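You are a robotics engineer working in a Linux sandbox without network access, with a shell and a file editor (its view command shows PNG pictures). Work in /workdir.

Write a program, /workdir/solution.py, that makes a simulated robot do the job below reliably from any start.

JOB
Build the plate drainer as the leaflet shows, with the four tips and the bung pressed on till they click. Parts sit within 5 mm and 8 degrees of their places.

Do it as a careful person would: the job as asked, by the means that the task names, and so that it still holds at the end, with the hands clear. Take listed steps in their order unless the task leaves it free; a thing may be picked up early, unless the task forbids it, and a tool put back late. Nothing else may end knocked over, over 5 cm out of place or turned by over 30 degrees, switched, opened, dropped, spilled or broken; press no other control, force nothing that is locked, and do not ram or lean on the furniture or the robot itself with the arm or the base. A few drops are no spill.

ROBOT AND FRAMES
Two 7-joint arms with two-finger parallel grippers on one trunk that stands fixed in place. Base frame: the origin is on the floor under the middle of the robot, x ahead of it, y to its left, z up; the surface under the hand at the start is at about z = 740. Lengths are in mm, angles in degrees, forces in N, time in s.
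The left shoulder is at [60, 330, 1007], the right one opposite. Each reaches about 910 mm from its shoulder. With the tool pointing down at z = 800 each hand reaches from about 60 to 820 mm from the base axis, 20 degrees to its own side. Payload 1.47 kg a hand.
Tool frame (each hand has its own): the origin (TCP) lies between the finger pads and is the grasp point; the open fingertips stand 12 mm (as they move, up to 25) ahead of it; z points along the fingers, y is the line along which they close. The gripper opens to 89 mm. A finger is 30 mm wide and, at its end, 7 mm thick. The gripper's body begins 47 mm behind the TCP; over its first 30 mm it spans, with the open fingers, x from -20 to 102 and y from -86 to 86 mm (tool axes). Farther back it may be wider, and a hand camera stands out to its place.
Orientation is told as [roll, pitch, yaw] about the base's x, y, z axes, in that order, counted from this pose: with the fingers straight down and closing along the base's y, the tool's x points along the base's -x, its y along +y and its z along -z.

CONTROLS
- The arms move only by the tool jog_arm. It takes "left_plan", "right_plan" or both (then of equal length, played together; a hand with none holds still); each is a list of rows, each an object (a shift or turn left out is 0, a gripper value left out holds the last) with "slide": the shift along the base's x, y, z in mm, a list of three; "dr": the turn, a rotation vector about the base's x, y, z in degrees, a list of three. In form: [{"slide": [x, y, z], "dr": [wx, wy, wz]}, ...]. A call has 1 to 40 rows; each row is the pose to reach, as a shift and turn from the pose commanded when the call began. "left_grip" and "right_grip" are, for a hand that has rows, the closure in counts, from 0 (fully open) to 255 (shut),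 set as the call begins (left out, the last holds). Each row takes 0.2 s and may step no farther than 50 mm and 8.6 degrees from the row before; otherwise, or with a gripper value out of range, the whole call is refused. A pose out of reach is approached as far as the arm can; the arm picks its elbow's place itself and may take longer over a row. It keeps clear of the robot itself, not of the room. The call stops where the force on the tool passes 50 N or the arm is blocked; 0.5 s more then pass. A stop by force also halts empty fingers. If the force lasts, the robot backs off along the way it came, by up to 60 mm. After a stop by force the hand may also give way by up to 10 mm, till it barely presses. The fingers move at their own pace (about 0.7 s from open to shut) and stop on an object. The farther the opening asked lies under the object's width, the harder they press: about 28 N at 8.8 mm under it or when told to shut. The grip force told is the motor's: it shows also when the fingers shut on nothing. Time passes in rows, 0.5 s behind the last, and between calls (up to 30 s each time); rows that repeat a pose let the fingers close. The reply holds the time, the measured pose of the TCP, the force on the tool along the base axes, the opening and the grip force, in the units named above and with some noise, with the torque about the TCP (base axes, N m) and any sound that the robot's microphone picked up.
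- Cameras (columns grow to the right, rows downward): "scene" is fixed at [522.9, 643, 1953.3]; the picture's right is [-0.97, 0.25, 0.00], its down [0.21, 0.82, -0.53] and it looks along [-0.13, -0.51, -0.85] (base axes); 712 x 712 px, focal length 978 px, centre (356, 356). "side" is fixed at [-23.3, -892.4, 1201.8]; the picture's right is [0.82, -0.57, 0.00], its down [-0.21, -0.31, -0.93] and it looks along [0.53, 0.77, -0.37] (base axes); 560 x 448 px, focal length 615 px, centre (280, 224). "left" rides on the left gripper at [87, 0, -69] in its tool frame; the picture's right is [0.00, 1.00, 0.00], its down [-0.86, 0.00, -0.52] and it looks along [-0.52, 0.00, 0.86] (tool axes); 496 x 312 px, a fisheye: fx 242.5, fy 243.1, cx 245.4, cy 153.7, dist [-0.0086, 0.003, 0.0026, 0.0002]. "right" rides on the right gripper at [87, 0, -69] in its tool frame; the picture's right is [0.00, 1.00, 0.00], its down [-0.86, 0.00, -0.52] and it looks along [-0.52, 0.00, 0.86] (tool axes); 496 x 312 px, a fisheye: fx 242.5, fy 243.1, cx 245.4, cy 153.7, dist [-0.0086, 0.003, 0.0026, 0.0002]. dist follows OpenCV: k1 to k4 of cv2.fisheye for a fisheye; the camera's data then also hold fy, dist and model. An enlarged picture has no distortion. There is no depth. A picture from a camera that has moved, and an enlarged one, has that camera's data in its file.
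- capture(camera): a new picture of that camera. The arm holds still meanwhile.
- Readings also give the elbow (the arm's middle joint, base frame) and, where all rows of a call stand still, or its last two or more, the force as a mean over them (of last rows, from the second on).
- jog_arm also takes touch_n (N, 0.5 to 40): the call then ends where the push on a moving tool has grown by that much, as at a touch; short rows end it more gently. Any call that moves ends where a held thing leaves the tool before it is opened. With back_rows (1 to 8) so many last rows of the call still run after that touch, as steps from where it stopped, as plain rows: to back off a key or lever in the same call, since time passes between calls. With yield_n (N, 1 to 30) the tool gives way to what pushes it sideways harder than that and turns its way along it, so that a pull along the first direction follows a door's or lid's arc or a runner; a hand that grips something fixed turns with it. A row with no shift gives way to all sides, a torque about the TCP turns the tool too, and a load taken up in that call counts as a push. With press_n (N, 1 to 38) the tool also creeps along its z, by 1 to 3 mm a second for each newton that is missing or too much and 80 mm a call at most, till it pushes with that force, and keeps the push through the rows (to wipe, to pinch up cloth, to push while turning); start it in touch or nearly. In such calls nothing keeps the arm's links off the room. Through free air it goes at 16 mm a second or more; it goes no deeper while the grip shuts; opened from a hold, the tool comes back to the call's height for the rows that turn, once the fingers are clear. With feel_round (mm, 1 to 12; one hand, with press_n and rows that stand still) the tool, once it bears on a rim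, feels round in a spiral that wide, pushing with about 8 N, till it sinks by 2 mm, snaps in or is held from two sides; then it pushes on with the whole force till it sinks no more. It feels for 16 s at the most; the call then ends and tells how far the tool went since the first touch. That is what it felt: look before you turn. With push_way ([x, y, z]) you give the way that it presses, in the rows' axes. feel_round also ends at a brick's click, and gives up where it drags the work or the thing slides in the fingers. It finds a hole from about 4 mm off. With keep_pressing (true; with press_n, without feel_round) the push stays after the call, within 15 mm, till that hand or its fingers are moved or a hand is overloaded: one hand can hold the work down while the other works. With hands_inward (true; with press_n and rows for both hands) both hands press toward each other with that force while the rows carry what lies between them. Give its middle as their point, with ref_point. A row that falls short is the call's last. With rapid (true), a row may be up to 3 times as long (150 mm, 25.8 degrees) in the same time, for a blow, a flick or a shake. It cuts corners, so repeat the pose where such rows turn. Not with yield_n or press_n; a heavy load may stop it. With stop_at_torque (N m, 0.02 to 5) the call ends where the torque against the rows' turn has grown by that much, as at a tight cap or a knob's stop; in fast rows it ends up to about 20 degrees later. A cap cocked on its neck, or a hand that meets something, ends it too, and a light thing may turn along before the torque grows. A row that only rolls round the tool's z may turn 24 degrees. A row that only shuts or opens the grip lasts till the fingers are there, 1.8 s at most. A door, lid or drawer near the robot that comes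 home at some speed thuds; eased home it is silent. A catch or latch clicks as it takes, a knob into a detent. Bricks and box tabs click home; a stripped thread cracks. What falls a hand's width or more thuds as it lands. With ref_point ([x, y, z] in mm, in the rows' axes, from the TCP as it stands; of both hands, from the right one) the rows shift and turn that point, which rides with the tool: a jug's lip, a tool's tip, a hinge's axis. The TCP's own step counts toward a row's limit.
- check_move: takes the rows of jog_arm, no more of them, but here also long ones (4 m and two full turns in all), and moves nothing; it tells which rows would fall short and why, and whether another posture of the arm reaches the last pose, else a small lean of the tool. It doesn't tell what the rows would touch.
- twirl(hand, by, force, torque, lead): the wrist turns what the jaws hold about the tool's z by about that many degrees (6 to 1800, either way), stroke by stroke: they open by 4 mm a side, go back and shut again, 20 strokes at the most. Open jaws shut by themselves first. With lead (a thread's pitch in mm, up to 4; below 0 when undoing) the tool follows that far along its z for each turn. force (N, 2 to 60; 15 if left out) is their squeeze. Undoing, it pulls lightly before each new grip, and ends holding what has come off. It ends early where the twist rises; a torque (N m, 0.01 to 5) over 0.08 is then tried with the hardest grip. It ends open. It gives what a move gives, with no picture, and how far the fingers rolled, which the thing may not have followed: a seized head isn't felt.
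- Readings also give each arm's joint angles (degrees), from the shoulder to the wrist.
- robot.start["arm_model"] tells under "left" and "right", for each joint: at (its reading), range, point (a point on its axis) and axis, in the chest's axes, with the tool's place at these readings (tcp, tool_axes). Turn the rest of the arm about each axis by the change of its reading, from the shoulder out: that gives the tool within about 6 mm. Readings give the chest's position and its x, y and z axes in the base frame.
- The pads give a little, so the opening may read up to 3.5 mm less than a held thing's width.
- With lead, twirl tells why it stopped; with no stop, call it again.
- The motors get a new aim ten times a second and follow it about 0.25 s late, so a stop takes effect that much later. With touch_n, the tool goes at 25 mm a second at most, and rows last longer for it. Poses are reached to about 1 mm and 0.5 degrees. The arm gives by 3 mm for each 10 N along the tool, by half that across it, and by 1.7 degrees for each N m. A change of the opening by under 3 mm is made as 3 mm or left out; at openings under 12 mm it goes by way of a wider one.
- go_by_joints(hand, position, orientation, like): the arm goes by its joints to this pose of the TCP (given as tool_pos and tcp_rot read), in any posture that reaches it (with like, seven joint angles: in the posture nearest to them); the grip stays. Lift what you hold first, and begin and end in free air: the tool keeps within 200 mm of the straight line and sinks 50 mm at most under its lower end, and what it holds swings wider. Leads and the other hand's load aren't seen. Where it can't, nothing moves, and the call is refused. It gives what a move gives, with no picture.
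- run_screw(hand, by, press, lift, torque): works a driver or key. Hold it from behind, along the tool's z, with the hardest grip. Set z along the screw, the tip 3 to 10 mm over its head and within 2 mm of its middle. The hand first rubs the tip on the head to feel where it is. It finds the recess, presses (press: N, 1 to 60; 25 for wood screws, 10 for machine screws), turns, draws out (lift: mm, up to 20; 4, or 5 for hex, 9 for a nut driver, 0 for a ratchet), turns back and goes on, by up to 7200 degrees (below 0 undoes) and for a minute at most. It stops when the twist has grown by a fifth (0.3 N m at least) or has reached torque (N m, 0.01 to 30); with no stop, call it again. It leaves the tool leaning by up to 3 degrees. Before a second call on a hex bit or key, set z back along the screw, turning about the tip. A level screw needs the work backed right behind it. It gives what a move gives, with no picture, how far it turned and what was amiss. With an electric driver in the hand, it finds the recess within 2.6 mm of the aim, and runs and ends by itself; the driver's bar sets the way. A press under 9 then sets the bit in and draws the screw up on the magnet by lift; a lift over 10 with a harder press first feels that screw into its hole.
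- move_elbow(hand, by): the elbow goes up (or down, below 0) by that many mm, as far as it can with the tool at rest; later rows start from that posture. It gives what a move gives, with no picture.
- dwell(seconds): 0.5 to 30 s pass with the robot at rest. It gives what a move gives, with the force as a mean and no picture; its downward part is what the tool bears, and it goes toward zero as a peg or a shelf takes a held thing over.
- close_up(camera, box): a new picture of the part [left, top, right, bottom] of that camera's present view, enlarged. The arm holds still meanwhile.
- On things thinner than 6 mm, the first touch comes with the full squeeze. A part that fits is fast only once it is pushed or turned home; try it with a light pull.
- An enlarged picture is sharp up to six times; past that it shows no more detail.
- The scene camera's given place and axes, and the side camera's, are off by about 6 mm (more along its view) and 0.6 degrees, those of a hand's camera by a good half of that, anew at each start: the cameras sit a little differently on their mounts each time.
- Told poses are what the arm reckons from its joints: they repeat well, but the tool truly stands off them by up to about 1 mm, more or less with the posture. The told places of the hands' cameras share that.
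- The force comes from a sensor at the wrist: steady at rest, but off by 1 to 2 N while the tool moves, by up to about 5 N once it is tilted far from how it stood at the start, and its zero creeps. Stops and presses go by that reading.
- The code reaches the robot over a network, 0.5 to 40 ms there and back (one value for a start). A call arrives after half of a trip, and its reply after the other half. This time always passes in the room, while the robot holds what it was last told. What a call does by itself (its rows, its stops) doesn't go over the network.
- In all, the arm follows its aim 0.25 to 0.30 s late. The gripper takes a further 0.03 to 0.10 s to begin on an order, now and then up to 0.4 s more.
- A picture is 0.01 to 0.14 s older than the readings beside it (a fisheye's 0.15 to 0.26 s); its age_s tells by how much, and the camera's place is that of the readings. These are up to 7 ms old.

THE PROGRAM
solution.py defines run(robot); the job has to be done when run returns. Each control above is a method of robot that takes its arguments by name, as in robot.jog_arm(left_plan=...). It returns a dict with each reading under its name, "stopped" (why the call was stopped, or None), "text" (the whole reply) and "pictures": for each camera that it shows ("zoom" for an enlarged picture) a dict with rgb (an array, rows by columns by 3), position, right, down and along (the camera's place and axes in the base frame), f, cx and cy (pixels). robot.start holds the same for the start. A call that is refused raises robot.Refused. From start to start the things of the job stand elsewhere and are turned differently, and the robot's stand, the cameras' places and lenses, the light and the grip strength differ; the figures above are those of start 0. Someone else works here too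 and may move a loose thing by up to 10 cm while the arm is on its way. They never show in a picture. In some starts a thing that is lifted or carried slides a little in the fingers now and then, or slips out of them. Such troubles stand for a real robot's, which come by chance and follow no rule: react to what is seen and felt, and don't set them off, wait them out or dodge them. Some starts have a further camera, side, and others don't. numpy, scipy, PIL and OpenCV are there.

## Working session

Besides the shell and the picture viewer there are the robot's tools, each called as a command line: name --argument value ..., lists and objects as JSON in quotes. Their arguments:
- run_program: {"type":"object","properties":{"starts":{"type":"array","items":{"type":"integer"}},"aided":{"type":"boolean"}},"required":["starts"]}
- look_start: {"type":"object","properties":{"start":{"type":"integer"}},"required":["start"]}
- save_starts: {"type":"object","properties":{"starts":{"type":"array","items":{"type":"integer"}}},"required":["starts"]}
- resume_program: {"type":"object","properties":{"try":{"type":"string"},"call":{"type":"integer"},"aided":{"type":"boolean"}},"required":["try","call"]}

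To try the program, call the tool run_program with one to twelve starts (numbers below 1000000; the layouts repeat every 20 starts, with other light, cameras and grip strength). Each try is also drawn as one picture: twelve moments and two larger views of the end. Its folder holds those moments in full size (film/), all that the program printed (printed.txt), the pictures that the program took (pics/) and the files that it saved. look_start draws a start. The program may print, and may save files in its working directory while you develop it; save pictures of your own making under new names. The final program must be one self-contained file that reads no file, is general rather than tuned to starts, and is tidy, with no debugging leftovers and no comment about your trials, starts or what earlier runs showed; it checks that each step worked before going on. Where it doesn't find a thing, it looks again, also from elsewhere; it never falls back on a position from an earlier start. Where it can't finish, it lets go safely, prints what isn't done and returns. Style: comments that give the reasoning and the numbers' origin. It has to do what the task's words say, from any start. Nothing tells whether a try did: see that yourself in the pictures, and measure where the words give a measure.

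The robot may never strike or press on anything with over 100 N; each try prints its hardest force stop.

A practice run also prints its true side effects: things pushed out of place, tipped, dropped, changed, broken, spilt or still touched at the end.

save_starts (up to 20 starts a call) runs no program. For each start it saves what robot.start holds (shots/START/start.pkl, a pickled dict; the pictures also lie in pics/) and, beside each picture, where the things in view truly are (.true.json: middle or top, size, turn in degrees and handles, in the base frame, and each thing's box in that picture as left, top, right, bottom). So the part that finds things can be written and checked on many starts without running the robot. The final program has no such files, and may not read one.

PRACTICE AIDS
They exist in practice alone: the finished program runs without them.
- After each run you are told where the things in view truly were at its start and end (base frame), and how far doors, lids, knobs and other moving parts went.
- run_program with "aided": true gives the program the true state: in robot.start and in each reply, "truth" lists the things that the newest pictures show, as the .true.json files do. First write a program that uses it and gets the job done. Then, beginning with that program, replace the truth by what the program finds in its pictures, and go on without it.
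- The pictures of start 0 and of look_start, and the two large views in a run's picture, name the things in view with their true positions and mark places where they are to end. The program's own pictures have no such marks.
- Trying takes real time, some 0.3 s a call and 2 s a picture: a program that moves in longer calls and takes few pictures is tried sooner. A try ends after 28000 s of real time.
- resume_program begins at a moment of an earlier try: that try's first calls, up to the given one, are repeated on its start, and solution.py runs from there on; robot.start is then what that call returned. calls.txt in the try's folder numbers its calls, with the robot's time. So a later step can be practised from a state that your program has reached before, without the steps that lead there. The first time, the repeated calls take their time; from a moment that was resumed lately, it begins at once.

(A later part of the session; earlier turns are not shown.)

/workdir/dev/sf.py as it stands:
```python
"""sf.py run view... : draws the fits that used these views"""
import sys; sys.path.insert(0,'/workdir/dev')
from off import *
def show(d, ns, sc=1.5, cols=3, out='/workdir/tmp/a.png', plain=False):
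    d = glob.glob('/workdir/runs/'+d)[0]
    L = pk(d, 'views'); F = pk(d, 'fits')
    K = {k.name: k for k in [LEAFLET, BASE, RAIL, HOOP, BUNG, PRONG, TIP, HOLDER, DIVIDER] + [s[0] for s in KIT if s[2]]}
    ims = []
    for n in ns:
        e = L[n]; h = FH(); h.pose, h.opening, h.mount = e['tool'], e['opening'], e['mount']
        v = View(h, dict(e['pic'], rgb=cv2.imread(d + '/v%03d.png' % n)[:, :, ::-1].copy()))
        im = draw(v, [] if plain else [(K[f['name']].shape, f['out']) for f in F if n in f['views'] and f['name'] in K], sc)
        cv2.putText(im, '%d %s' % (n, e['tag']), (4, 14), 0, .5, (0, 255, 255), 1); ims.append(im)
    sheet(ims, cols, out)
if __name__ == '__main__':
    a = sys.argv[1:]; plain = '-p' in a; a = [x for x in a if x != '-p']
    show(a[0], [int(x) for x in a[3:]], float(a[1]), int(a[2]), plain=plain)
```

```bash
cd /workdir; sed -n 717,880p runs/033_start75/log.txt | cut -c1-220
```

```text
== plan holder t=622
   snap 17
   plan right cost 1.1 lean 0 at [533.0, -296.0, 741.0] w 56 world lean 0  0.0s
== pick holder t=622
   r t625.4 n11 [533.4, -297.1, 909.3] hd52 ln0 miss [-0.5, 0.9, -0.3, 0.1, -0.1, 0.2] F [0.4, 0.8, -0.2] op 67.7 J[71, 13, -70, 120, 15, 55, -59] P[426, 0, 53, 47]  
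   look v124 right pick holder
     fit holder [124] sup 0.88 n 201 [-0.1, -0.5, 0.0, -0.1, -0.1, -0.7]
   r t626.6 n3 [533.1, -296.6, 876.2] hd52 ln0 miss [0.1, 0.0, 0.5, 0.1, -0.1, -0.0] F [0.4, 0.7, -0.2] op 67.7 J[66, 17, -65, 123, 20, 51, -62] P[414, 0, 48, 47]  
   look v125 right pick holder
     fit holder [125] sup 0.85 n 206 [0.5, 0.7, -0.2, -0.1, -0.1, 0.3]
   r t627.8 n3 [532.7, -296.6, 857.0] hd52 ln0 miss [-0.7, 0.4, -0.5, 0.1, -0.1, 0.2] F [0.4, 0.4, -0.1] op 67.7 J[64, 19, -62, 124, 23, 49, -64] P[409, 0, 45, 47]  
   r t630.0 n8 [532.6, -295.5, 831.7] hd52 ln0 miss [0.1, -0.4, 0.3, 0.1, -0.1, 0.2] F [0.3, 0.5, -0.1] op 67.7 J[60, 22, -58, 125, 27, 46, -66] P[404, 0, 41, 47] {'touch_n': 4} 
   r t631.6 n2 [532.6, -295.3, 832.0] hd52 ln0 miss [0.2, -0.3, -0.1, 0.0, -0.0, -0.1] F [0.6, 0.8, 0.0] op 56.1 J[61, 23, -59, 125, 27, 46, -67] P[404, 0, 41, 47]  
   look v126 right pick holder
     fit holder [126] sup 0.19 n 135 [-4.1, -0.2, -0.6, 0.7, -0.2, 0.1]
     fit holder [126] sup 0.32 n 163 [5.9, -0.2, 0.1, -0.0, 0.0, 0.1]
     fit holder [126] sup 0.31 n 184 [8.5, -0.3, -0.1, -0.3, 0.4, 0.1]
     fit holder [126] sup 0.31 n 180 [-6.0, -0.3, -0.0, -0.4, 0.1, 0.0]
     fit holder [126] sup 0.28 n 181 [-5.2, -0.2, -0.1, -0.1, 0.1, 0.1]
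     fit holder [126] sup 0.79 n 194 [14.3, -0.3, -0.1, -0.1, 0.4, 0.0]
     fit holder [126] sup 0.80 n 194 [-0.5, -0.3, 0.0, -0.1, 0.2, 0.0]
     fit holder [126] sup 0.79 n 193 [-15.3, -0.3, 0.0, -0.1, 0.0, 0.0]
     fit holder [126] sup 0.29 n 190 [-9.3, -0.3, -0.1, -0.0, 0.1, -0.1]
     fit holder [126] sup 0.26 n 142 [-1.2, -0.3, -0.2, -0.0, -0.0, -0.1]
     fit holder [126] sup 0.31 n 106 [0.5, -0.3, -0.1, -0.0, 0.0, -0.1]
     fit holder [126] sup 0.18 n 91 [2.4, -0.2, -0.0, -0.0, -0.0, -0.1]
     fit holder [126] sup 0.28 n 77 [1.9, -0.1, 0.1, -0.0, -0.0, -0.0]
== insert holder t=632
   r t635.5 n21 [426.1, -178.7, 871.5] hd18 ln0 miss [62.7, 131.8, -4.3, 0.1, 0.1, -25.3] F [0.5, 0.8, 0.0] op 0.0 J[83, -11, -60, 140, -14, 46, 15] P[338, 0, 45, -4]  ['stopped in row 12 (right hand): the held thing lef
!! TROUBLE in insert the right hand did not arrive (stopped in row 12 (right hand): the held thing left the tool; the commanded pose is now the measured one)
PRINT Trying again: the right hand did not arrive (stopped in row 12 (right hand): the held thing left the tool; the commanded pose is now the measured one).
== locate holder t=636
   snap 18
   r t636.7 n3 [426.3, -178.6, 909.6] hd18 ln0 miss [0.2, -0.0, -0.6, -0.0, -0.0, 0.0] F [0.4, 0.6, -0.2] op 0.0 J[79, -17, -55, 137, -17, 54, 18] P[353, 0, 51, -4]  
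   r t641.1 n19 [364.0, -210.9, 908.9] hd-120 ln0 miss [0.1, 0.2, 0.1, 0.1, -0.1, 0.0] F [0.4, 0.6, -0.3] op 88.8 J[46, -26, -24, 150, -13, 54, 152] P[290, 0, 53, -141]  
   look v127 right locate holder
   r t644.1 n12 [467.2, -228.4, 909.1] hd-40 ln0 miss [0.0, 0.1, -0.1, -0.3, -0.0, 0.1] F [0.3, 0.6, -0.2] op 88.8 J[62, -7, -47, 132, -7, 53, 59] P[375, 0, 52, -54]  
   look v128 right locate holder
   r t647.0 n12 [466.0, -126.6, 909.1] hd40 ln0 miss [0.6, 0.3, -0.1, 0.0, 0.0, 0.2] F [0.4, 0.6, -0.1] op 88.8 J[68, 1, -42, 125, 1, 53, -14] P[406, 0, 52, 13]  
   look v129 right locate holder
   r t650.0 n12 [361.4, -147.1, 908.5] hd120 ln0 miss [0.7, 0.0, 0.5, -0.1, 0.0, -0.2] F [0.4, 0.7, -0.1] op 88.8 J[78, -26, -45, 145, -22, 56, -70] P[313, 0, 52, 88]  
   look v130 right locate holder
   guesses [('0.68', [480, -265, 768]), ('0.56', [480, -262, 779]), ('0.50', [488, -262, 794]), ('0.48', [481, -253, 797]), ('0.48', [496, -257, 788]), ('0.47', [479, -262, 789])]
     fallen holder [127, 128, 129, 130] sup 0.73 n 816 [480.3, -265.1, 767.9] tilt 90
     fallen holder [127, 128, 129, 130] sup 0.73 n 816 [480.3, -265.0, 768.0] tilt 90
     fallen holder [127, 128, 129, 130] sup 0.41 n 691 [487.1, -262.5, 788.9] tilt 89
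     fallen holder [127, 128, 129, 130] sup 0.26 n 706 [480.4, -253.3, 797.3] tilt 87
     fallen holder [127, 128, 129, 130] sup 0.35 n 733 [497.9, -256.9, 786.7] tilt 91
     fallen holder [127, 128, 129, 130] sup 0.20 n 678 [477.3, -259.7, 793.0] tilt 65
     fallen holder [127, 128, 129, 130] sup 0.10 n 877 [428.1, -180.7, 825.3] tilt 3
     fallen holder [127, 128, 129, 130] sup 0.23 n 600 [378.3, -42.9, 794.2] tilt 5
   r t657.0 n5 [400.6, -283.5, 908.6] hd140 ln0 miss [-0.8, -0.6, 0.4, 0.0, 0.0, 0.1] F [0.4, 0.7, -0.2] op 88.8 J[70, -38, -57, 145, -36, 63, -102] P[306, 0, 52, 132]  
   look v131 right locate holder
   r t660.4 n14 [519.5, -213.2, 908.8] hd40 ln0 miss [-0.1, -0.0, 0.2, 0.0, 0.1, -0.2] F [0.4, 0.6, 0.0] op 88.8 J[76, 10, -64, 121, 11, 54, -34] P[424, 0, 53, 25]  
   look v132 right locate holder
   r t664.4 n17 [506.0, -325.5, 909.0] hd-80 ln0 miss [0.5, -0.3, 0.0, 0.2, 0.0, 0.2] F [0.5, 0.9, -0.1] op 88.8 J[89, 20, -93, 126, 24, 56, 62] P[397, 0, 52, -80]  
   look v133 right locate holder
     fallen holder [131, 132, 133] sup 0.82 n 639 [480.7, -265.0, 767.8] tilt 89
     fallen holder [131, 132, 133] sup 0.82 n 639 [480.7, -265.0, 767.8] tilt 89
   FOUND holder [481.0, -265.0, 769.0] tilt 89 fallen
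== plan holder t=664
   snap 19
   plan right cost 13.8 lean 66 at [499.0, -305.0, 768.0] w 3 world lean 23 HANDOVER 21.6s
== pick holder t=664
   r t693.1 n21 [422.9, -234.6, 913.0] hd83 ln19 miss [-0.4, -0.9, -0.4, 0.2, 0.2, -0.1] F [0.6, 0.8, -0.3] op 13.5 J[133, 18, -113, 133, 0, 62, -65] P[372, 17, 64, 50]  
   r t694.6 n5 [408.7, -216.9, 913.0] hd114 ln23 miss [0.1, 0.5, 0.1, -0.1, -0.0, -0.1] F [0.7, 0.6, 0.2] op 13.5 J[150, 27, -123, 143, 0, 51, -90] P[328, 26, 56, 68]  
   look v134 right pick holder
     fit holder [134] sup 0.67 n 220 [0.9, -1.5, -0.1, 0.0, -0.1, 0.1]
   r t698.3 n4 [407.7, -216.8, 842.2] hd114 ln22 miss [0.5, 0.3, -0.1, -0.2, 0.1, -0.1] F [0.6, 0.8, 0.1] op 13.5 J[137, 18, -108, 148, -8, 39, -79] P[307, 32, 44, 61] {'touch_n': 6} 
   look v135 right pick holder
     fit holder [135] sup 0.66 n 196 [-0.4, -0.5, -0.2, 0.8, -0.0, -0.1]
   r t700.0 n3 [407.5, -216.4, 821.0] hd114 ln23 miss [0.2, -0.1, -0.3, 0.1, -0.0, 0.2] F [0.6, 0.8, 0.2] op 13.5 J[128, 14, -98, 148, -14, 36, -72] P[306, 35, 42, 57] {'touch_n': 6} 
   r t702.4 n9 [412.5, -229.3, 790.3] hd114 ln23 miss [-0.3, -0.7, 0.4, 0.1, -0.0, 0.2] F [0.7, 0.8, 0.3] op 13.5 J[106, 15, -79, 149, -16, 29, -72] P[303, 40, 36, 54] {'touch_n': 3} 
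   r t703.5 n2 [412.5, -229.3, 790.3] hd114 ln23 miss [-0.1, -0.3, 0.2, 0.0, -0.0, 0.1] F [0.6, 0.8, 0.2] op 0.0 J[106, 15, -79, 149, -16, 29, -72] P[303, 40, 36, 54]  
   r t704.7 n2 [412.5, -229.3, 790.3] hd114 ln23 miss [-0.1, -0.2, 0.1, 0.0, -0.0, 0.1] F [0.6, 0.8, 0.3] op 13.9 J[106, 15, -79, 149, -16, 29, -72] P[303, 40, 36, 54]  
   r t706.3 n5 [407.8, -216.3, 821.3] hd114 ln23 miss [0.1, 0.2, -0.6, -0.2, 0.1, -0.2] F [0.9, 0.6, 0.0] op 13.9 J[129, 13, -99, 148, -16, 36, -72] P[305, 35, 42, 58]  
!! TROUBLE in pick the fingers did not shut on the holder
PRINT Trying again: the fingers did not shut on the holder.
== locate holder t=706
   snap 20
   r t708.0 n5 [407.8, -215.8, 913.5] hd114 ln24 miss [0.4, 0.3, -0.5, 0.2, -0.3, 0.1] F [0.6, 0.8, 0.1] op 13.9 J[151, 26, -123, 143, -2, 52, -87] P[330, 27, 57, 67]  
   r t709.5 n5 [416.8, -235.1, 908.8] hd120 ln0 miss [-0.9, 0.4, 0.2, -0.3, 0.1, 0.0] F [0.3, 0.7, 0.0] op 88.8 J[151, 20, -137, 142, 17, 54, -118] P[327, 0, 51, 105]  
   look v136 right locate holder
   r t712.5 n12 [520.1, -213.7, 909.0] hd40 ln0 miss [0.3, 0.4, 0.0, 0.2, -0.2, 0.0] F [0.2, 0.6, -0.1] op 88.8 J[137, -9, -121, 121, -9, 54, -18] P[426, 0, 54, 25]  
   look v137 right locate holder
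   r t715.3 n11 [521.3, -315.2, 908.5] hd-40 ln0 miss [-0.1, 0.1, 0.5, 0.1, -0.2, -0.2] F [0.3, 0.8, -0.1] op 88.8 J[130, -3, -127, 124, -3, 53, 44] P[413, 0, 53, -41]  
   look v138 right locate holder
   r t718.3 n12 [417.9, -297.9, 908.8] hd-120 ln0 miss [0.4, 0.4, 0.2, 0.2, -0.0, -0.0] F [0.3, 0.7, -0.1] op 88.8 J[135, 25, -132, 143, 22, 55, 107] P[319, 0, 52, -125]  
   look v139 right locate holder
   guesses [('0.70', [485, -269, 769]), ('0.56', [480, -271, 780]), ('0.55', [488, -267, 789]), ('0.53', [481, -270, 797]), ('0.51', [494, -264, 770]), ('0.51', [499, -260, 789])]
     fallen holder [136, 137, 138, 139] sup 0.78 n 758 [483.2, -269.2, 767.1] tilt 89
     fallen holder [136, 137, 138, 139] sup 0.79 n 707 [483.2, -269.4, 767.2] tilt 91
     fallen holder [136, 137, 138, 139] sup 0.21 n 694 [489.2, -265.4, 787.8] tilt 90
     fallen holder [136, 137, 138, 139] sup 0.23 n 694 [480.0, -269.9, 800.1] tilt 90
     fallen holder [136, 137, 138, 139] sup 0.78 n 758 [483.2, -269.1, 767.1] tilt 89
     fallen holder [136, 137, 138, 139] sup 0.26 n 708 [500.6, -260.1, 786.0] tilt 87
     fallen holder [136, 137, 138, 139] sup 0.78 n 758 [483.2, -269.2, 767.1] tilt 89
     fallen holder [136, 137, 138, 139] sup 0.06 n 802 [533.6, -297.8, 783.6] tilt 2
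   r t725.7 n7 [509.1, -329.3, 909.2] hd-80 ln0 miss [0.2, -0.6, -0.2, 0.1, -0.0, -0.0] F [0.4, 0.8, -0.1] op 88.8 J[126, 0, -126, 127, 0, 52, 80] P[401, 0, 52, -80]  
   look v140 right locate holder
   r t729.7 n17 [522.6, -216.9, 909.3] hd40 ln0 miss [0.3, -0.2, -0.3, 0.0, 0.0, 0.1] F [0.3, 0.6, -0.1] op 88.8 J[134, -10, -118, 120, -10, 54, -18] P[427, 0, 53, 26]  
   look v141 right locate holder
   r t733.1 n14 [403.0, -286.6, 909.2] hd140 ln0 miss [0.2, -0.1, -0.2, -0.2, 0.0, -0.1] F [0.7, 0.4, -0.3] op 88.8 J[146, 25, -141, 146, 19, 55, -148] P[307, 0, 52, 133]  
   look v142 right locate holder
     fallen holder [140, 141, 142] sup 0.72 n 639 [483.5, -269.0, 768.6] tilt 89
     fallen holder [140, 141, 142] sup 0.72 n 638 [483.5, -269.0, 768.7] tilt 89
   FOUND holder [483.0, -269.0, 769.0] tilt 89 fallen
== plan holder t=733
   snap 21
   plan right cost 13.9 lean 66 at [504.0, -308.0, 768.0] w 3 world lean 23 HANDOVER 21.4s
== pick holder t=733
   r t761.4 n21 [332.7, -489.8, 1024.6] hd-22 ln0 miss [-0.8, -0.2, -0.1, -0.1, 0.3, 0.0] F [0.5, 0.5, -0.1] op 88.8 J[99, 43, -142, 135, 24, 81, -33] P[355, 0, 74, 7]  
   r t762.4 n2 [330.6, -500.3, 1029.7] hd-30 ln0 miss [0.7, -0.0, 0.3, -0.1, 0.1, 0.2] F [0.3, 0.7, 0.0] op 88.8 J[95, 42, -141, 134, 25, 82, -27] P[362, 0, 75, 1]  
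   CALL go_by_joints [95.7, 42.9, -141.8, 134.1, 25.1, 82.6, -27.5] t: 766.6 | left_tool_pos: [330.1, 500.1, 1030.0] | left_tcp_rot: [0.1, -0.2, -150.1] | left_ft_force: [0.0, 0.6, 0.0] | left_torque: [-0.1, 0.0, 0.02] |
   CALL go_by_joints [-30.5, -31.4, -1.2, 135.3, -0.9, 76.2, -1.4] t: 767.4 | left_tool_pos: [330.1, 500.1, 1030.0] | left_tcp_rot: [0.1, -0.2, -150.1] | left_ft_force: [-0.1, 0.6, -0.1] | left_torque: [-0.11, 0.0, 0.02]
   r t771.9 n20 [491.7, -182.2, 913.0] hd117 ln22 miss [0.0, 0.8, 0.2, 0.3, 0.4, 0.2] F [0.5, 0.8, 0.2] op 13.5 J[6, 1, 21, 125, -27, 56, -72] P[405, 26, 55, 72]  
   look v143 right pick holder
     fit holder [143] sup 0.75 n 252 [-0.4, -0.6, -0.3, 0.7, -0.1, 0.2]
   r t775.6 n4 [491.4, -182.8, 842.0] hd117 ln23 miss [-0.7, -0.4, 0.5, -0.1, -0.0, -0.0] F [0.5, 0.8, 0.4] op 13.5 J[7, 9, 20, 129, -37, 48, -62] P[388, 32, 46, 65] {'touch_n': 6} 
   look v144 right pick holder
     fit holder [144] sup 0.70 n 227 [0.6, -0.6, -0.4, 0.3, 0.1, -0.1]
   r t777.3 n3 [490.6, -182.2, 821.4] hd117 ln23 miss [0.1, -0.1, -0.2, 0.0, 0.3, 0.0] F [0.4, 0.7, 0.4] op 13.5 J[7, 12, 19, 129, -39, 46, -60] P[386, 34, 43, 63] {'touch_n': 6} 
   r t779.7 n9 [496.8, -194.6, 791.3] hd117 ln23 miss [-0.6, -0.3, 0.1, 0.0, 0.3, 0.0] F [0.4, 1.0, 0.3] op 13.5 J[7, 16, 17, 129, -44, 42, -57] P[384, 38, 39, 61] {'touch_n': 3} 
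   r t780.8 n2 [497.3, -193.7, 791.2] hd117 ln24 miss [0.3, 0.7, -0.1, 0.3, -0.2, -0.2] F [0.4, 0.8, 0.3] op 0.0 J[7, 17, 17, 129, -44, 43, -57] P[387, 38, 39, 61]  
   r t782.2 n2 [497.3, -193.6, 791.2] hd117 ln24 miss [0.2, 0.4, -0.1, 0.2, -0.1, -0.1] F [0.4, 0.7, 0.3] op 13.9 J[7, 17, 17, 129, -44, 43, -57] P[387, 38, 39, 61]  
   r t783.7 n5 [489.9, -182.6, 821.1] hd117 ln24 miss [0.2, -0.9, 0.1, -0.2, -0.1, 0.1] F [0.5, 0.6, 0.2] op 13.9 J[8, 12, 19, 130, -40, 46, -59] P[384, 35, 43, 62]  
!! TROUBLE in pick the fingers did not shut on the holder
PRINT Trying again: the fingers did not shut on the holder.
== locate holder t=784
   snap 22
   r t785.3 n5 [490.6, -182.4, 913.8] hd117 ln24 miss [-0.3, 0.2, -0.5, -0.1, -0.1, 0.1] F [0.5, 0.8, 0.5] op 13.9 J[7, 1, 21, 126, -29, 56, -70] P[403, 28, 55, 71]  
   r t786.7 n4 [418.8, -238.8, 908.9] hd120 ln0 miss [0.2, -0.4, 0.1, -0.0, 0.2, 0.1] F [0.3, 0.8, 0.1] op 88.8 J[4, -15, 9, 142, 3, 52, -108] P[329, 0, 52, 105]  
   look v145 right locate holder
   r t789.5 n11 [523.5, -218.1, 908.9] hd40 ln0 miss [0.2, 0.7, 0.1, 0.2, -0.1, 0.0] F [0.2, 0.5, 0.2] op 88.8 J[1, 5, 12, 120, -1, 54, -25] P[428, 0, 53, 26]  
   look v146 right locate holder
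   r t792.3 n11 [524.9, -319.0, 908.7] hd-40 ln0 miss [-0.1, -0.4, 0.3, -0.0, -0.2, -0.2] F [0.2, 0.7, 0.0] op 88.8 J[-2, 3, 4, 123, 0, 53, 41] P[417, 0, 53, -41]  
   look v147 right locate holder
   r t795.2 n12 [421.6, -302.3, 908.4] hd-120 ln0 miss [0.4, -0.0, 0.6, -0.2, -0.2, 0.1] F [0.3, 0.5, 0.0] op 88.8 J[-8, -16, 12, 143, 4, 52, 120] P[322, 0, 52, -124]  
   look v148 right locate holder
   guesses [('0.70', [484, -275, 769]), ('0.55', [491, -272, 789]), ('0.55', [484, -273, 779]), ('0.50', [504, -266, 795]), ('0.49', [486, -274, 798]), ('0.49', [486, -274, 819])]
     fallen holder [145, 146, 147, 148] sup 0.75 n 860 [485.4, -274.7, 767.1] tilt 89
     fallen holder [145, 146, 147, 148] sup 0.25 n 766 [491.7, -272.4, 788.1] tilt 91
     fallen holder [145, 146, 147, 148] sup 0.26 n 794 [485.4, -275.3, 776.7] tilt 77
     fallen holder [145, 146, 147, 148] sup 0.40 n 793 [504.9, -266.4, 787.3] tilt 91
     fallen holder [145, 146, 147, 148] sup 0.21 n 742 [483.6, -274.9, 797.8] tilt 89
     fallen holder [145, 146, 147, 148] sup 0.30 n 685 [486.2, -275.0, 821.6] tilt 92
     fallen holder [145, 146, 147, 148] sup 0.75 n 860 [485.4, -274.6, 767.1] tilt 89
     fallen holder [145, 146, 147, 148] sup 0.06 n 798 [536.1, -298.6, 783.8] tilt 1
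   r t803.5 n7 [511.0, -334.5, 909.5] hd-80 ln0 miss [-0.1, -0.3, -0.5, -0.1, -0.1, 0.2] F [0.3, 0.8, 0.1] op 88.8 J[-7, 0, 7, 126, 0, 53, 79] P[404, 0, 53, -79]  
   look v149 right locate holder
   r t807.5 n17 [524.5, -222.1, 909.1] hd40 ln0 miss [0.3, -0.6, -0.1, 0.0, 0.1, -0.1] F [0.3, 0.7, 0.1] op 88.8 J[-2, 5, 15, 121, -1, 54, -25] P[427, 0, 53, 27]  
   look v150 right locate holder
   r t810.9 n14 [404.7, -292.6, 908.8] hd140 ln0 miss [0.3, -0.8, 0.2, -0.2, 0.1, -0.3] F [0.2, 0.7, -0.2] op 88.8 J[1, -19, 4, 146, 2, 52, -135] P[308, 0, 52, 134]  
   look v151 right locate holder
     fallen holder [149, 150, 151] sup 0.86 n 639 [485.2, -274.7, 767.5] tilt 89
     fallen holder [149, 150, 151] sup 0.86 n 639 [485.2, -274.7, 767.5] tilt 89
   FOUND holder [485.0, -275.0, 769.0] tilt 89 fallen
== plan holder t=811
   snap 23
   plan left cost 13.9 lean 74 at [503.0, -315.0, 768.0] w 3 world lean 15 HANDOVER 22.3s
== pick holder t=811
   r t840.5 n21 [333.4, -490.2, 1024.5] hd-22 ln0 miss [-0.1, -0.3, -0.0, 0.0, -0.0, 0.1] F [0.4, 1.0, -0.1] op 88.8 J[-44, -32, 10, 136, 6, 75, -14] P[357, 0, 74, 7]  
   r t841.4 n2 [329.7, -500.5, 1030.3] hd-30 ln0 miss [-0.0, 0.6, -0.3, 0.2, -0.0, 0.0] F [0.2, 0.6, -0.1] op 88.8 J[-46, -32, 10, 135, 6, 76, -8] P[363, 0, 75, 2]  
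   l t845.8 n18 [499.4, -192.2, 912.1] hd-66 ln15 miss [0.4, 0.2, 0.3, -0.1, 0.1, 0.1] F [-0.2, 0.4, 0.2] op 13.9 J[31, 36, 23, 83, -11, 48, -10] P[561, 6, 48, -21]  
```

```bash
cd /workdir; cat src/p1b_kit.py
```

```text
# ---------------------------------------------------------------- the kit

@dataclass
class Look:
    """How to search for a thing that stands on the table: by its top edges at `height` (with this
    share of the score) and its colour. `merit` lies between what it and its best look-alike score."""
    shape: Shape
    height: float
    colour: str
    edge_share: float
    merit: float
    yaws: range = range(1)


@dataclass(eq=False)
class Grasp:
    """The tool's pose in the part's frame, and the way by which it comes and leaves."""
    tool: np.ndarray
    width: float
    opening: float  # before shutting and after letting go
    cost: float = 0.0
    back: tuple = (0, 0, 1)

    def turned(self, turn):
        return replace(self, tool=turn @ self.tool, back=turn[:3, :3] @ self.back)

    def backed(self, by):
        return pose(by * np.array(self.back)) @ self.tool


@dataclass(eq=False)
class Kind:
    name: str
    shape: Shape
    look: Look = None
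    colour: str = None
    turns: int = 2  # so many turns about z leave it the same; 24 stands for round
    reversible: bool = False  # the same upside down
    twins: tuple = ()  # turns that only a close look tells apart
    slides: tuple = (0,)  # likewise, shifts along its z
    grasps: tuple = ()  # to put it in with
    pinches: tuple = ()  # to pick it up with, however it lies
    press: float = 0.0  # the force that makes it click

    def turned(self, turn, slide=0):
        return pose(self.shape.middle + (0, 0, slide), turn) @ pose(-self.shape.middle)

    def symmetries(self):
        flips = [np.eye(4), self.turned((180, 0, 0))][:1 + self.reversible]
        return np.array([flat(0, 0, 0, 360 * k / self.turns) @ flip for k in range(self.turns) for flip in flips])


def grasps(width, slack, height, leans, places=((0, 0),), cost=0.0):
    """Grasps with the fingertips at `height`, at (x, heading) on the part. Leaning adds up to 120 mm of reach."""
    found = []
    for (x, heading), lean in itertools.product(places, leans):
        z = max(height, 2.5 + 15.5 * abs(np.sin(np.radians(lean))))  # a leaning finger's corner hangs lower
        tool = tool_pose((x, 0, z), heading, lean) @ pose((0, 0, -fingertip(width)))
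        found.append(Grasp(tool, width, width + slack, cost + (lean / 15) ** 2 + (lean < 0) + abs(x) / 25))
    return found


X, Y, Z = np.eye(3)
Pinch = collections.namedtuple('Pinch', 'point axis width cost', defaults=[0])


def round_pinches(point, along, width):
    return [Pinch(point, pose(turn=angle * along)[:3, :3] @ Y, width) for angle in range(0, 180, 5)]


def slanted_pinches(shape):
    """From rim to rim of a small round part, for where the hand has room to turn one way only."""
    found = []
    for tilt, way in itertools.product((22, 45, 68), range(0, 360, 10)):
        axis = (flat(0, 0, 0, way) @ pose(turn=(0, tilt, 0)))[:3, 2]
        found.append(Pinch(shape.middle, axis, round(np.ptp(shape.edges[:, :3] @ axis)), 8))
    return found


def hoop_pinches():
    """On the legs and the lower part of the bow, which leaves the top to the other hand."""
    found = []
    for side in (1, -1):
        found += [pinch for z in (16, 32, 48) for pinch in round_pinches((42 * side, 0, z), Z, 4.8)]
        found += round_pinches((40.6 * side, 0, 73.5), unit(np.array([-0.26 * side, 0, 0.97])), 6)
    return found


def holder_pinches():
    outside = [Pinch((x, 0, z), Y, 56) for x in (-38, -20, 0, 20, 38) for z in (10, 25, 45, 78)]
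    return outside + [Pinch((x, y, z), X, 3) for x in (-46.5, 46.5) for y in (-10, 0, 10) for z in (80, 86)]


def standing(name, shape, *look, **more):
    look = Look(shape, *look)
    return Kind(name, shape, look, look.colour, **more)


ANY_SIDE = [(0, 180, 0)] + [tilt * flat(0, 0, 0, way)[:3, 0] for tilt in (55, 90, 140) for way in range(0, 360, 30)]

LEAFLET = standing('leaflet', leaflet_shape(), 1, 'grey', 0.3, 1.15, range(-40, 41, 2))
BASE = standing('base', base_shape(), 16.3, 'grey', 0.7, 1.35, range(0, 360, 3))
RAIL = standing('rail', rail_shape(), 21.3, 'wood', 0.5, 1.35, range(0, 180, 2), reversible=True,
                twins=[(roll, 0, 0) for roll in range(20, 180, 20)], grasps=grasps(22, 12, 13, (0,), [(x, 0) for x in (0, -30, 30)]),
                pinches=[Pinch((x, 0, 10.7) + off * (Y + Z - axis), axis, 22)
                         for x in (-95, -70, -45, -20, 20, 45, 70, 95) for axis in (Y, Z) for off in (0, 8, -8)])
HOOP = Kind('hoop', hoop_shape(), grasps=grasps(4.8, 11, 95, (0,)) + grasps(4.8, 11, 95, (12,), cost=2), pinches=hoop_pinches())
BUNG = standing('bung', bung_shape(), 21, 'dark', 0.3, 0.55, turns=24, twins=ANY_SIDE, press=24,
                grasps=grasps(24, 13, 12, (0, 15, -15)),
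                pinches=round_pinches((0, 0, 4), Z, 15.2) + round_pinches((0, 0, 15), Z, 24)
                + [Pinch((0, 0, 10.5), Z, 21.5)] + slanted_pinches(bung_shape()))
PRONG = Kind('prong', prong_shape(), colour='wood', turns=24, twins=[(180, 0, 0)], slides=(0, -8, 8),
             grasps=grasps(10, 13, 80, (0, 12, 24, 34)),
             pinches=[pinch for z in (12, 30, 48, 70, 92) for pinch in round_pinches((0, 0, z), Z, 10)])
TIP = standing('tip', tip_shape(), 15.3, 'teal', 0.1, 0.9, turns=24, twins=ANY_SIDE, press=15,
               grasps=grasps(16.8, 12, 4, (0, 12, 24, 32, -15)) + grasps(16.8, 12, 9, (0, 12, 24), cost=3),
               pinches=round_pinches((0, 0, 3), Z, 16.8) + round_pinches((0, 0, 8), Z, 16.8)
               + [Pinch((0, 0, 9), Z, 18.5)] + slanted_pinches(tip_shape()))
HOLDER = standing('holder', holder_shape(), 87.3, 'teal', 0.6, 1.2, range(0, 180, 4), twins=[(0, a, 0) for a in (90, 180, 270)],
                  grasps=grasps(56, 12, 70, (0, 15, 30), [(x, 0) for x in (0, -25, 25)])
                  + grasps(3, 14, 70, (0, 15, 30), [(-46.5, 90), (46.5, 90)], cost=1.0), pinches=holder_pinches())
DIVIDER = Kind('divider', divider_shape(), colour='grey', reversible=True, grasps=grasps(4, 12, 88, (0, 15, 28)),
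               pinches=[Pinch((0, 0, z), X, 48) for z in (15, 33, 50, 68, 86)]
               + [Pinch((x, 0, z), Y, 4) for x in (-16, 16) for z in (10, 35, 66, 91)])


def stand(part, size, slots, *look):
    """A stand is searched for with its parts in it."""
    look = Look(stand_shape(*size, part.shape, slots), *look, range(0, 180, 3))
    return Kind(part.name + ' stand', stand_shape(*size), look, 'wood'), 1, part, slots


# What stands on the table beside the base: its kind and number, and the parts that it holds with their places.
KIT = [(LEAFLET, 1, None, ()), (RAIL, 2, None, ()), (HOLDER, 1, None, ()),
       stand(HOOP, (56, 100, 27), [(0, 34 * (k - 2.5)) for k in range(6)], 27, 'wood', 0.5, 1.2),
       stand(PRONG, (20, 90, 24.7), [(0, 44 * (k - 1.5)) for k in range(4)], 24.7, 'wood', 0.6, 1.2),
       stand(DIVIDER, (32, 30, 22.4), [(0, -18), (0, 18)], 105, 'grey', 0.75, 1.1),
       (BUNG, 1, None, ()), (TIP, 4, None, ())]
```

```bash
cd /workdir; python3 dev/sf.py 033_start75 1.2 3 127 128 129 131 132 133 134 135 144; grep -n "def holder_shape" -A22 src/*.py
```

```text
src/p1_geom.py:294:def holder_shape():
src/p1_geom.py-295-    s = Shape()
src/p1_geom.py-296-    s.walls(0, 0, 47.9, 27.9, 0, 87.3, 2.7)
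src/p1_geom.py-297-    s.solid(0, 0, 47.9, 27.9, 0, 3)
src/p1_geom.py-298-    s.rect(0, 0, 0, 47.9, 27.9)
src/p1_geom.py-299-    s.corners(0, 0, 47.9, 27.9, 0, 87.3)
src/p1_geom.py-300-    return s
src/p1_geom.py-301-
src/p1_geom.py-302-
src/p1_geom.py-303-def divider_shape():
src/p1_geom.py-304-    s = Shape(2.0)
src/p1_geom.py-305-    s.block(0, 0, 24, 1.95, 0, 101.4)
src/p1_geom.py-306-    return s
src/p1_geom.py-307-
src/p1_geom.py-308-
src/p1_geom.py-309-def stand_shape(half_x, half_y, top, part=None, slots=()):
src/p1_geom.py-310-    """A wooden stand; with `part`, the outlines of those that it holds are added."""
src/p1_geom.py-311-    s = Shape()
src/p1_geom.py-312-    s.block(0, 0, half_x, half_y, 0, top)
src/p1_geom.py-313-    for x, y in slots if part else ():
src/p1_geom.py-314-        s.edges = np.vstack([s.edges, part.edges[::2] + (x, y, STAND_FLOOR, 0, 0, 0, 0)])
src/p1_geom.py-315-    return s
src/p1_geom.py-316-
```

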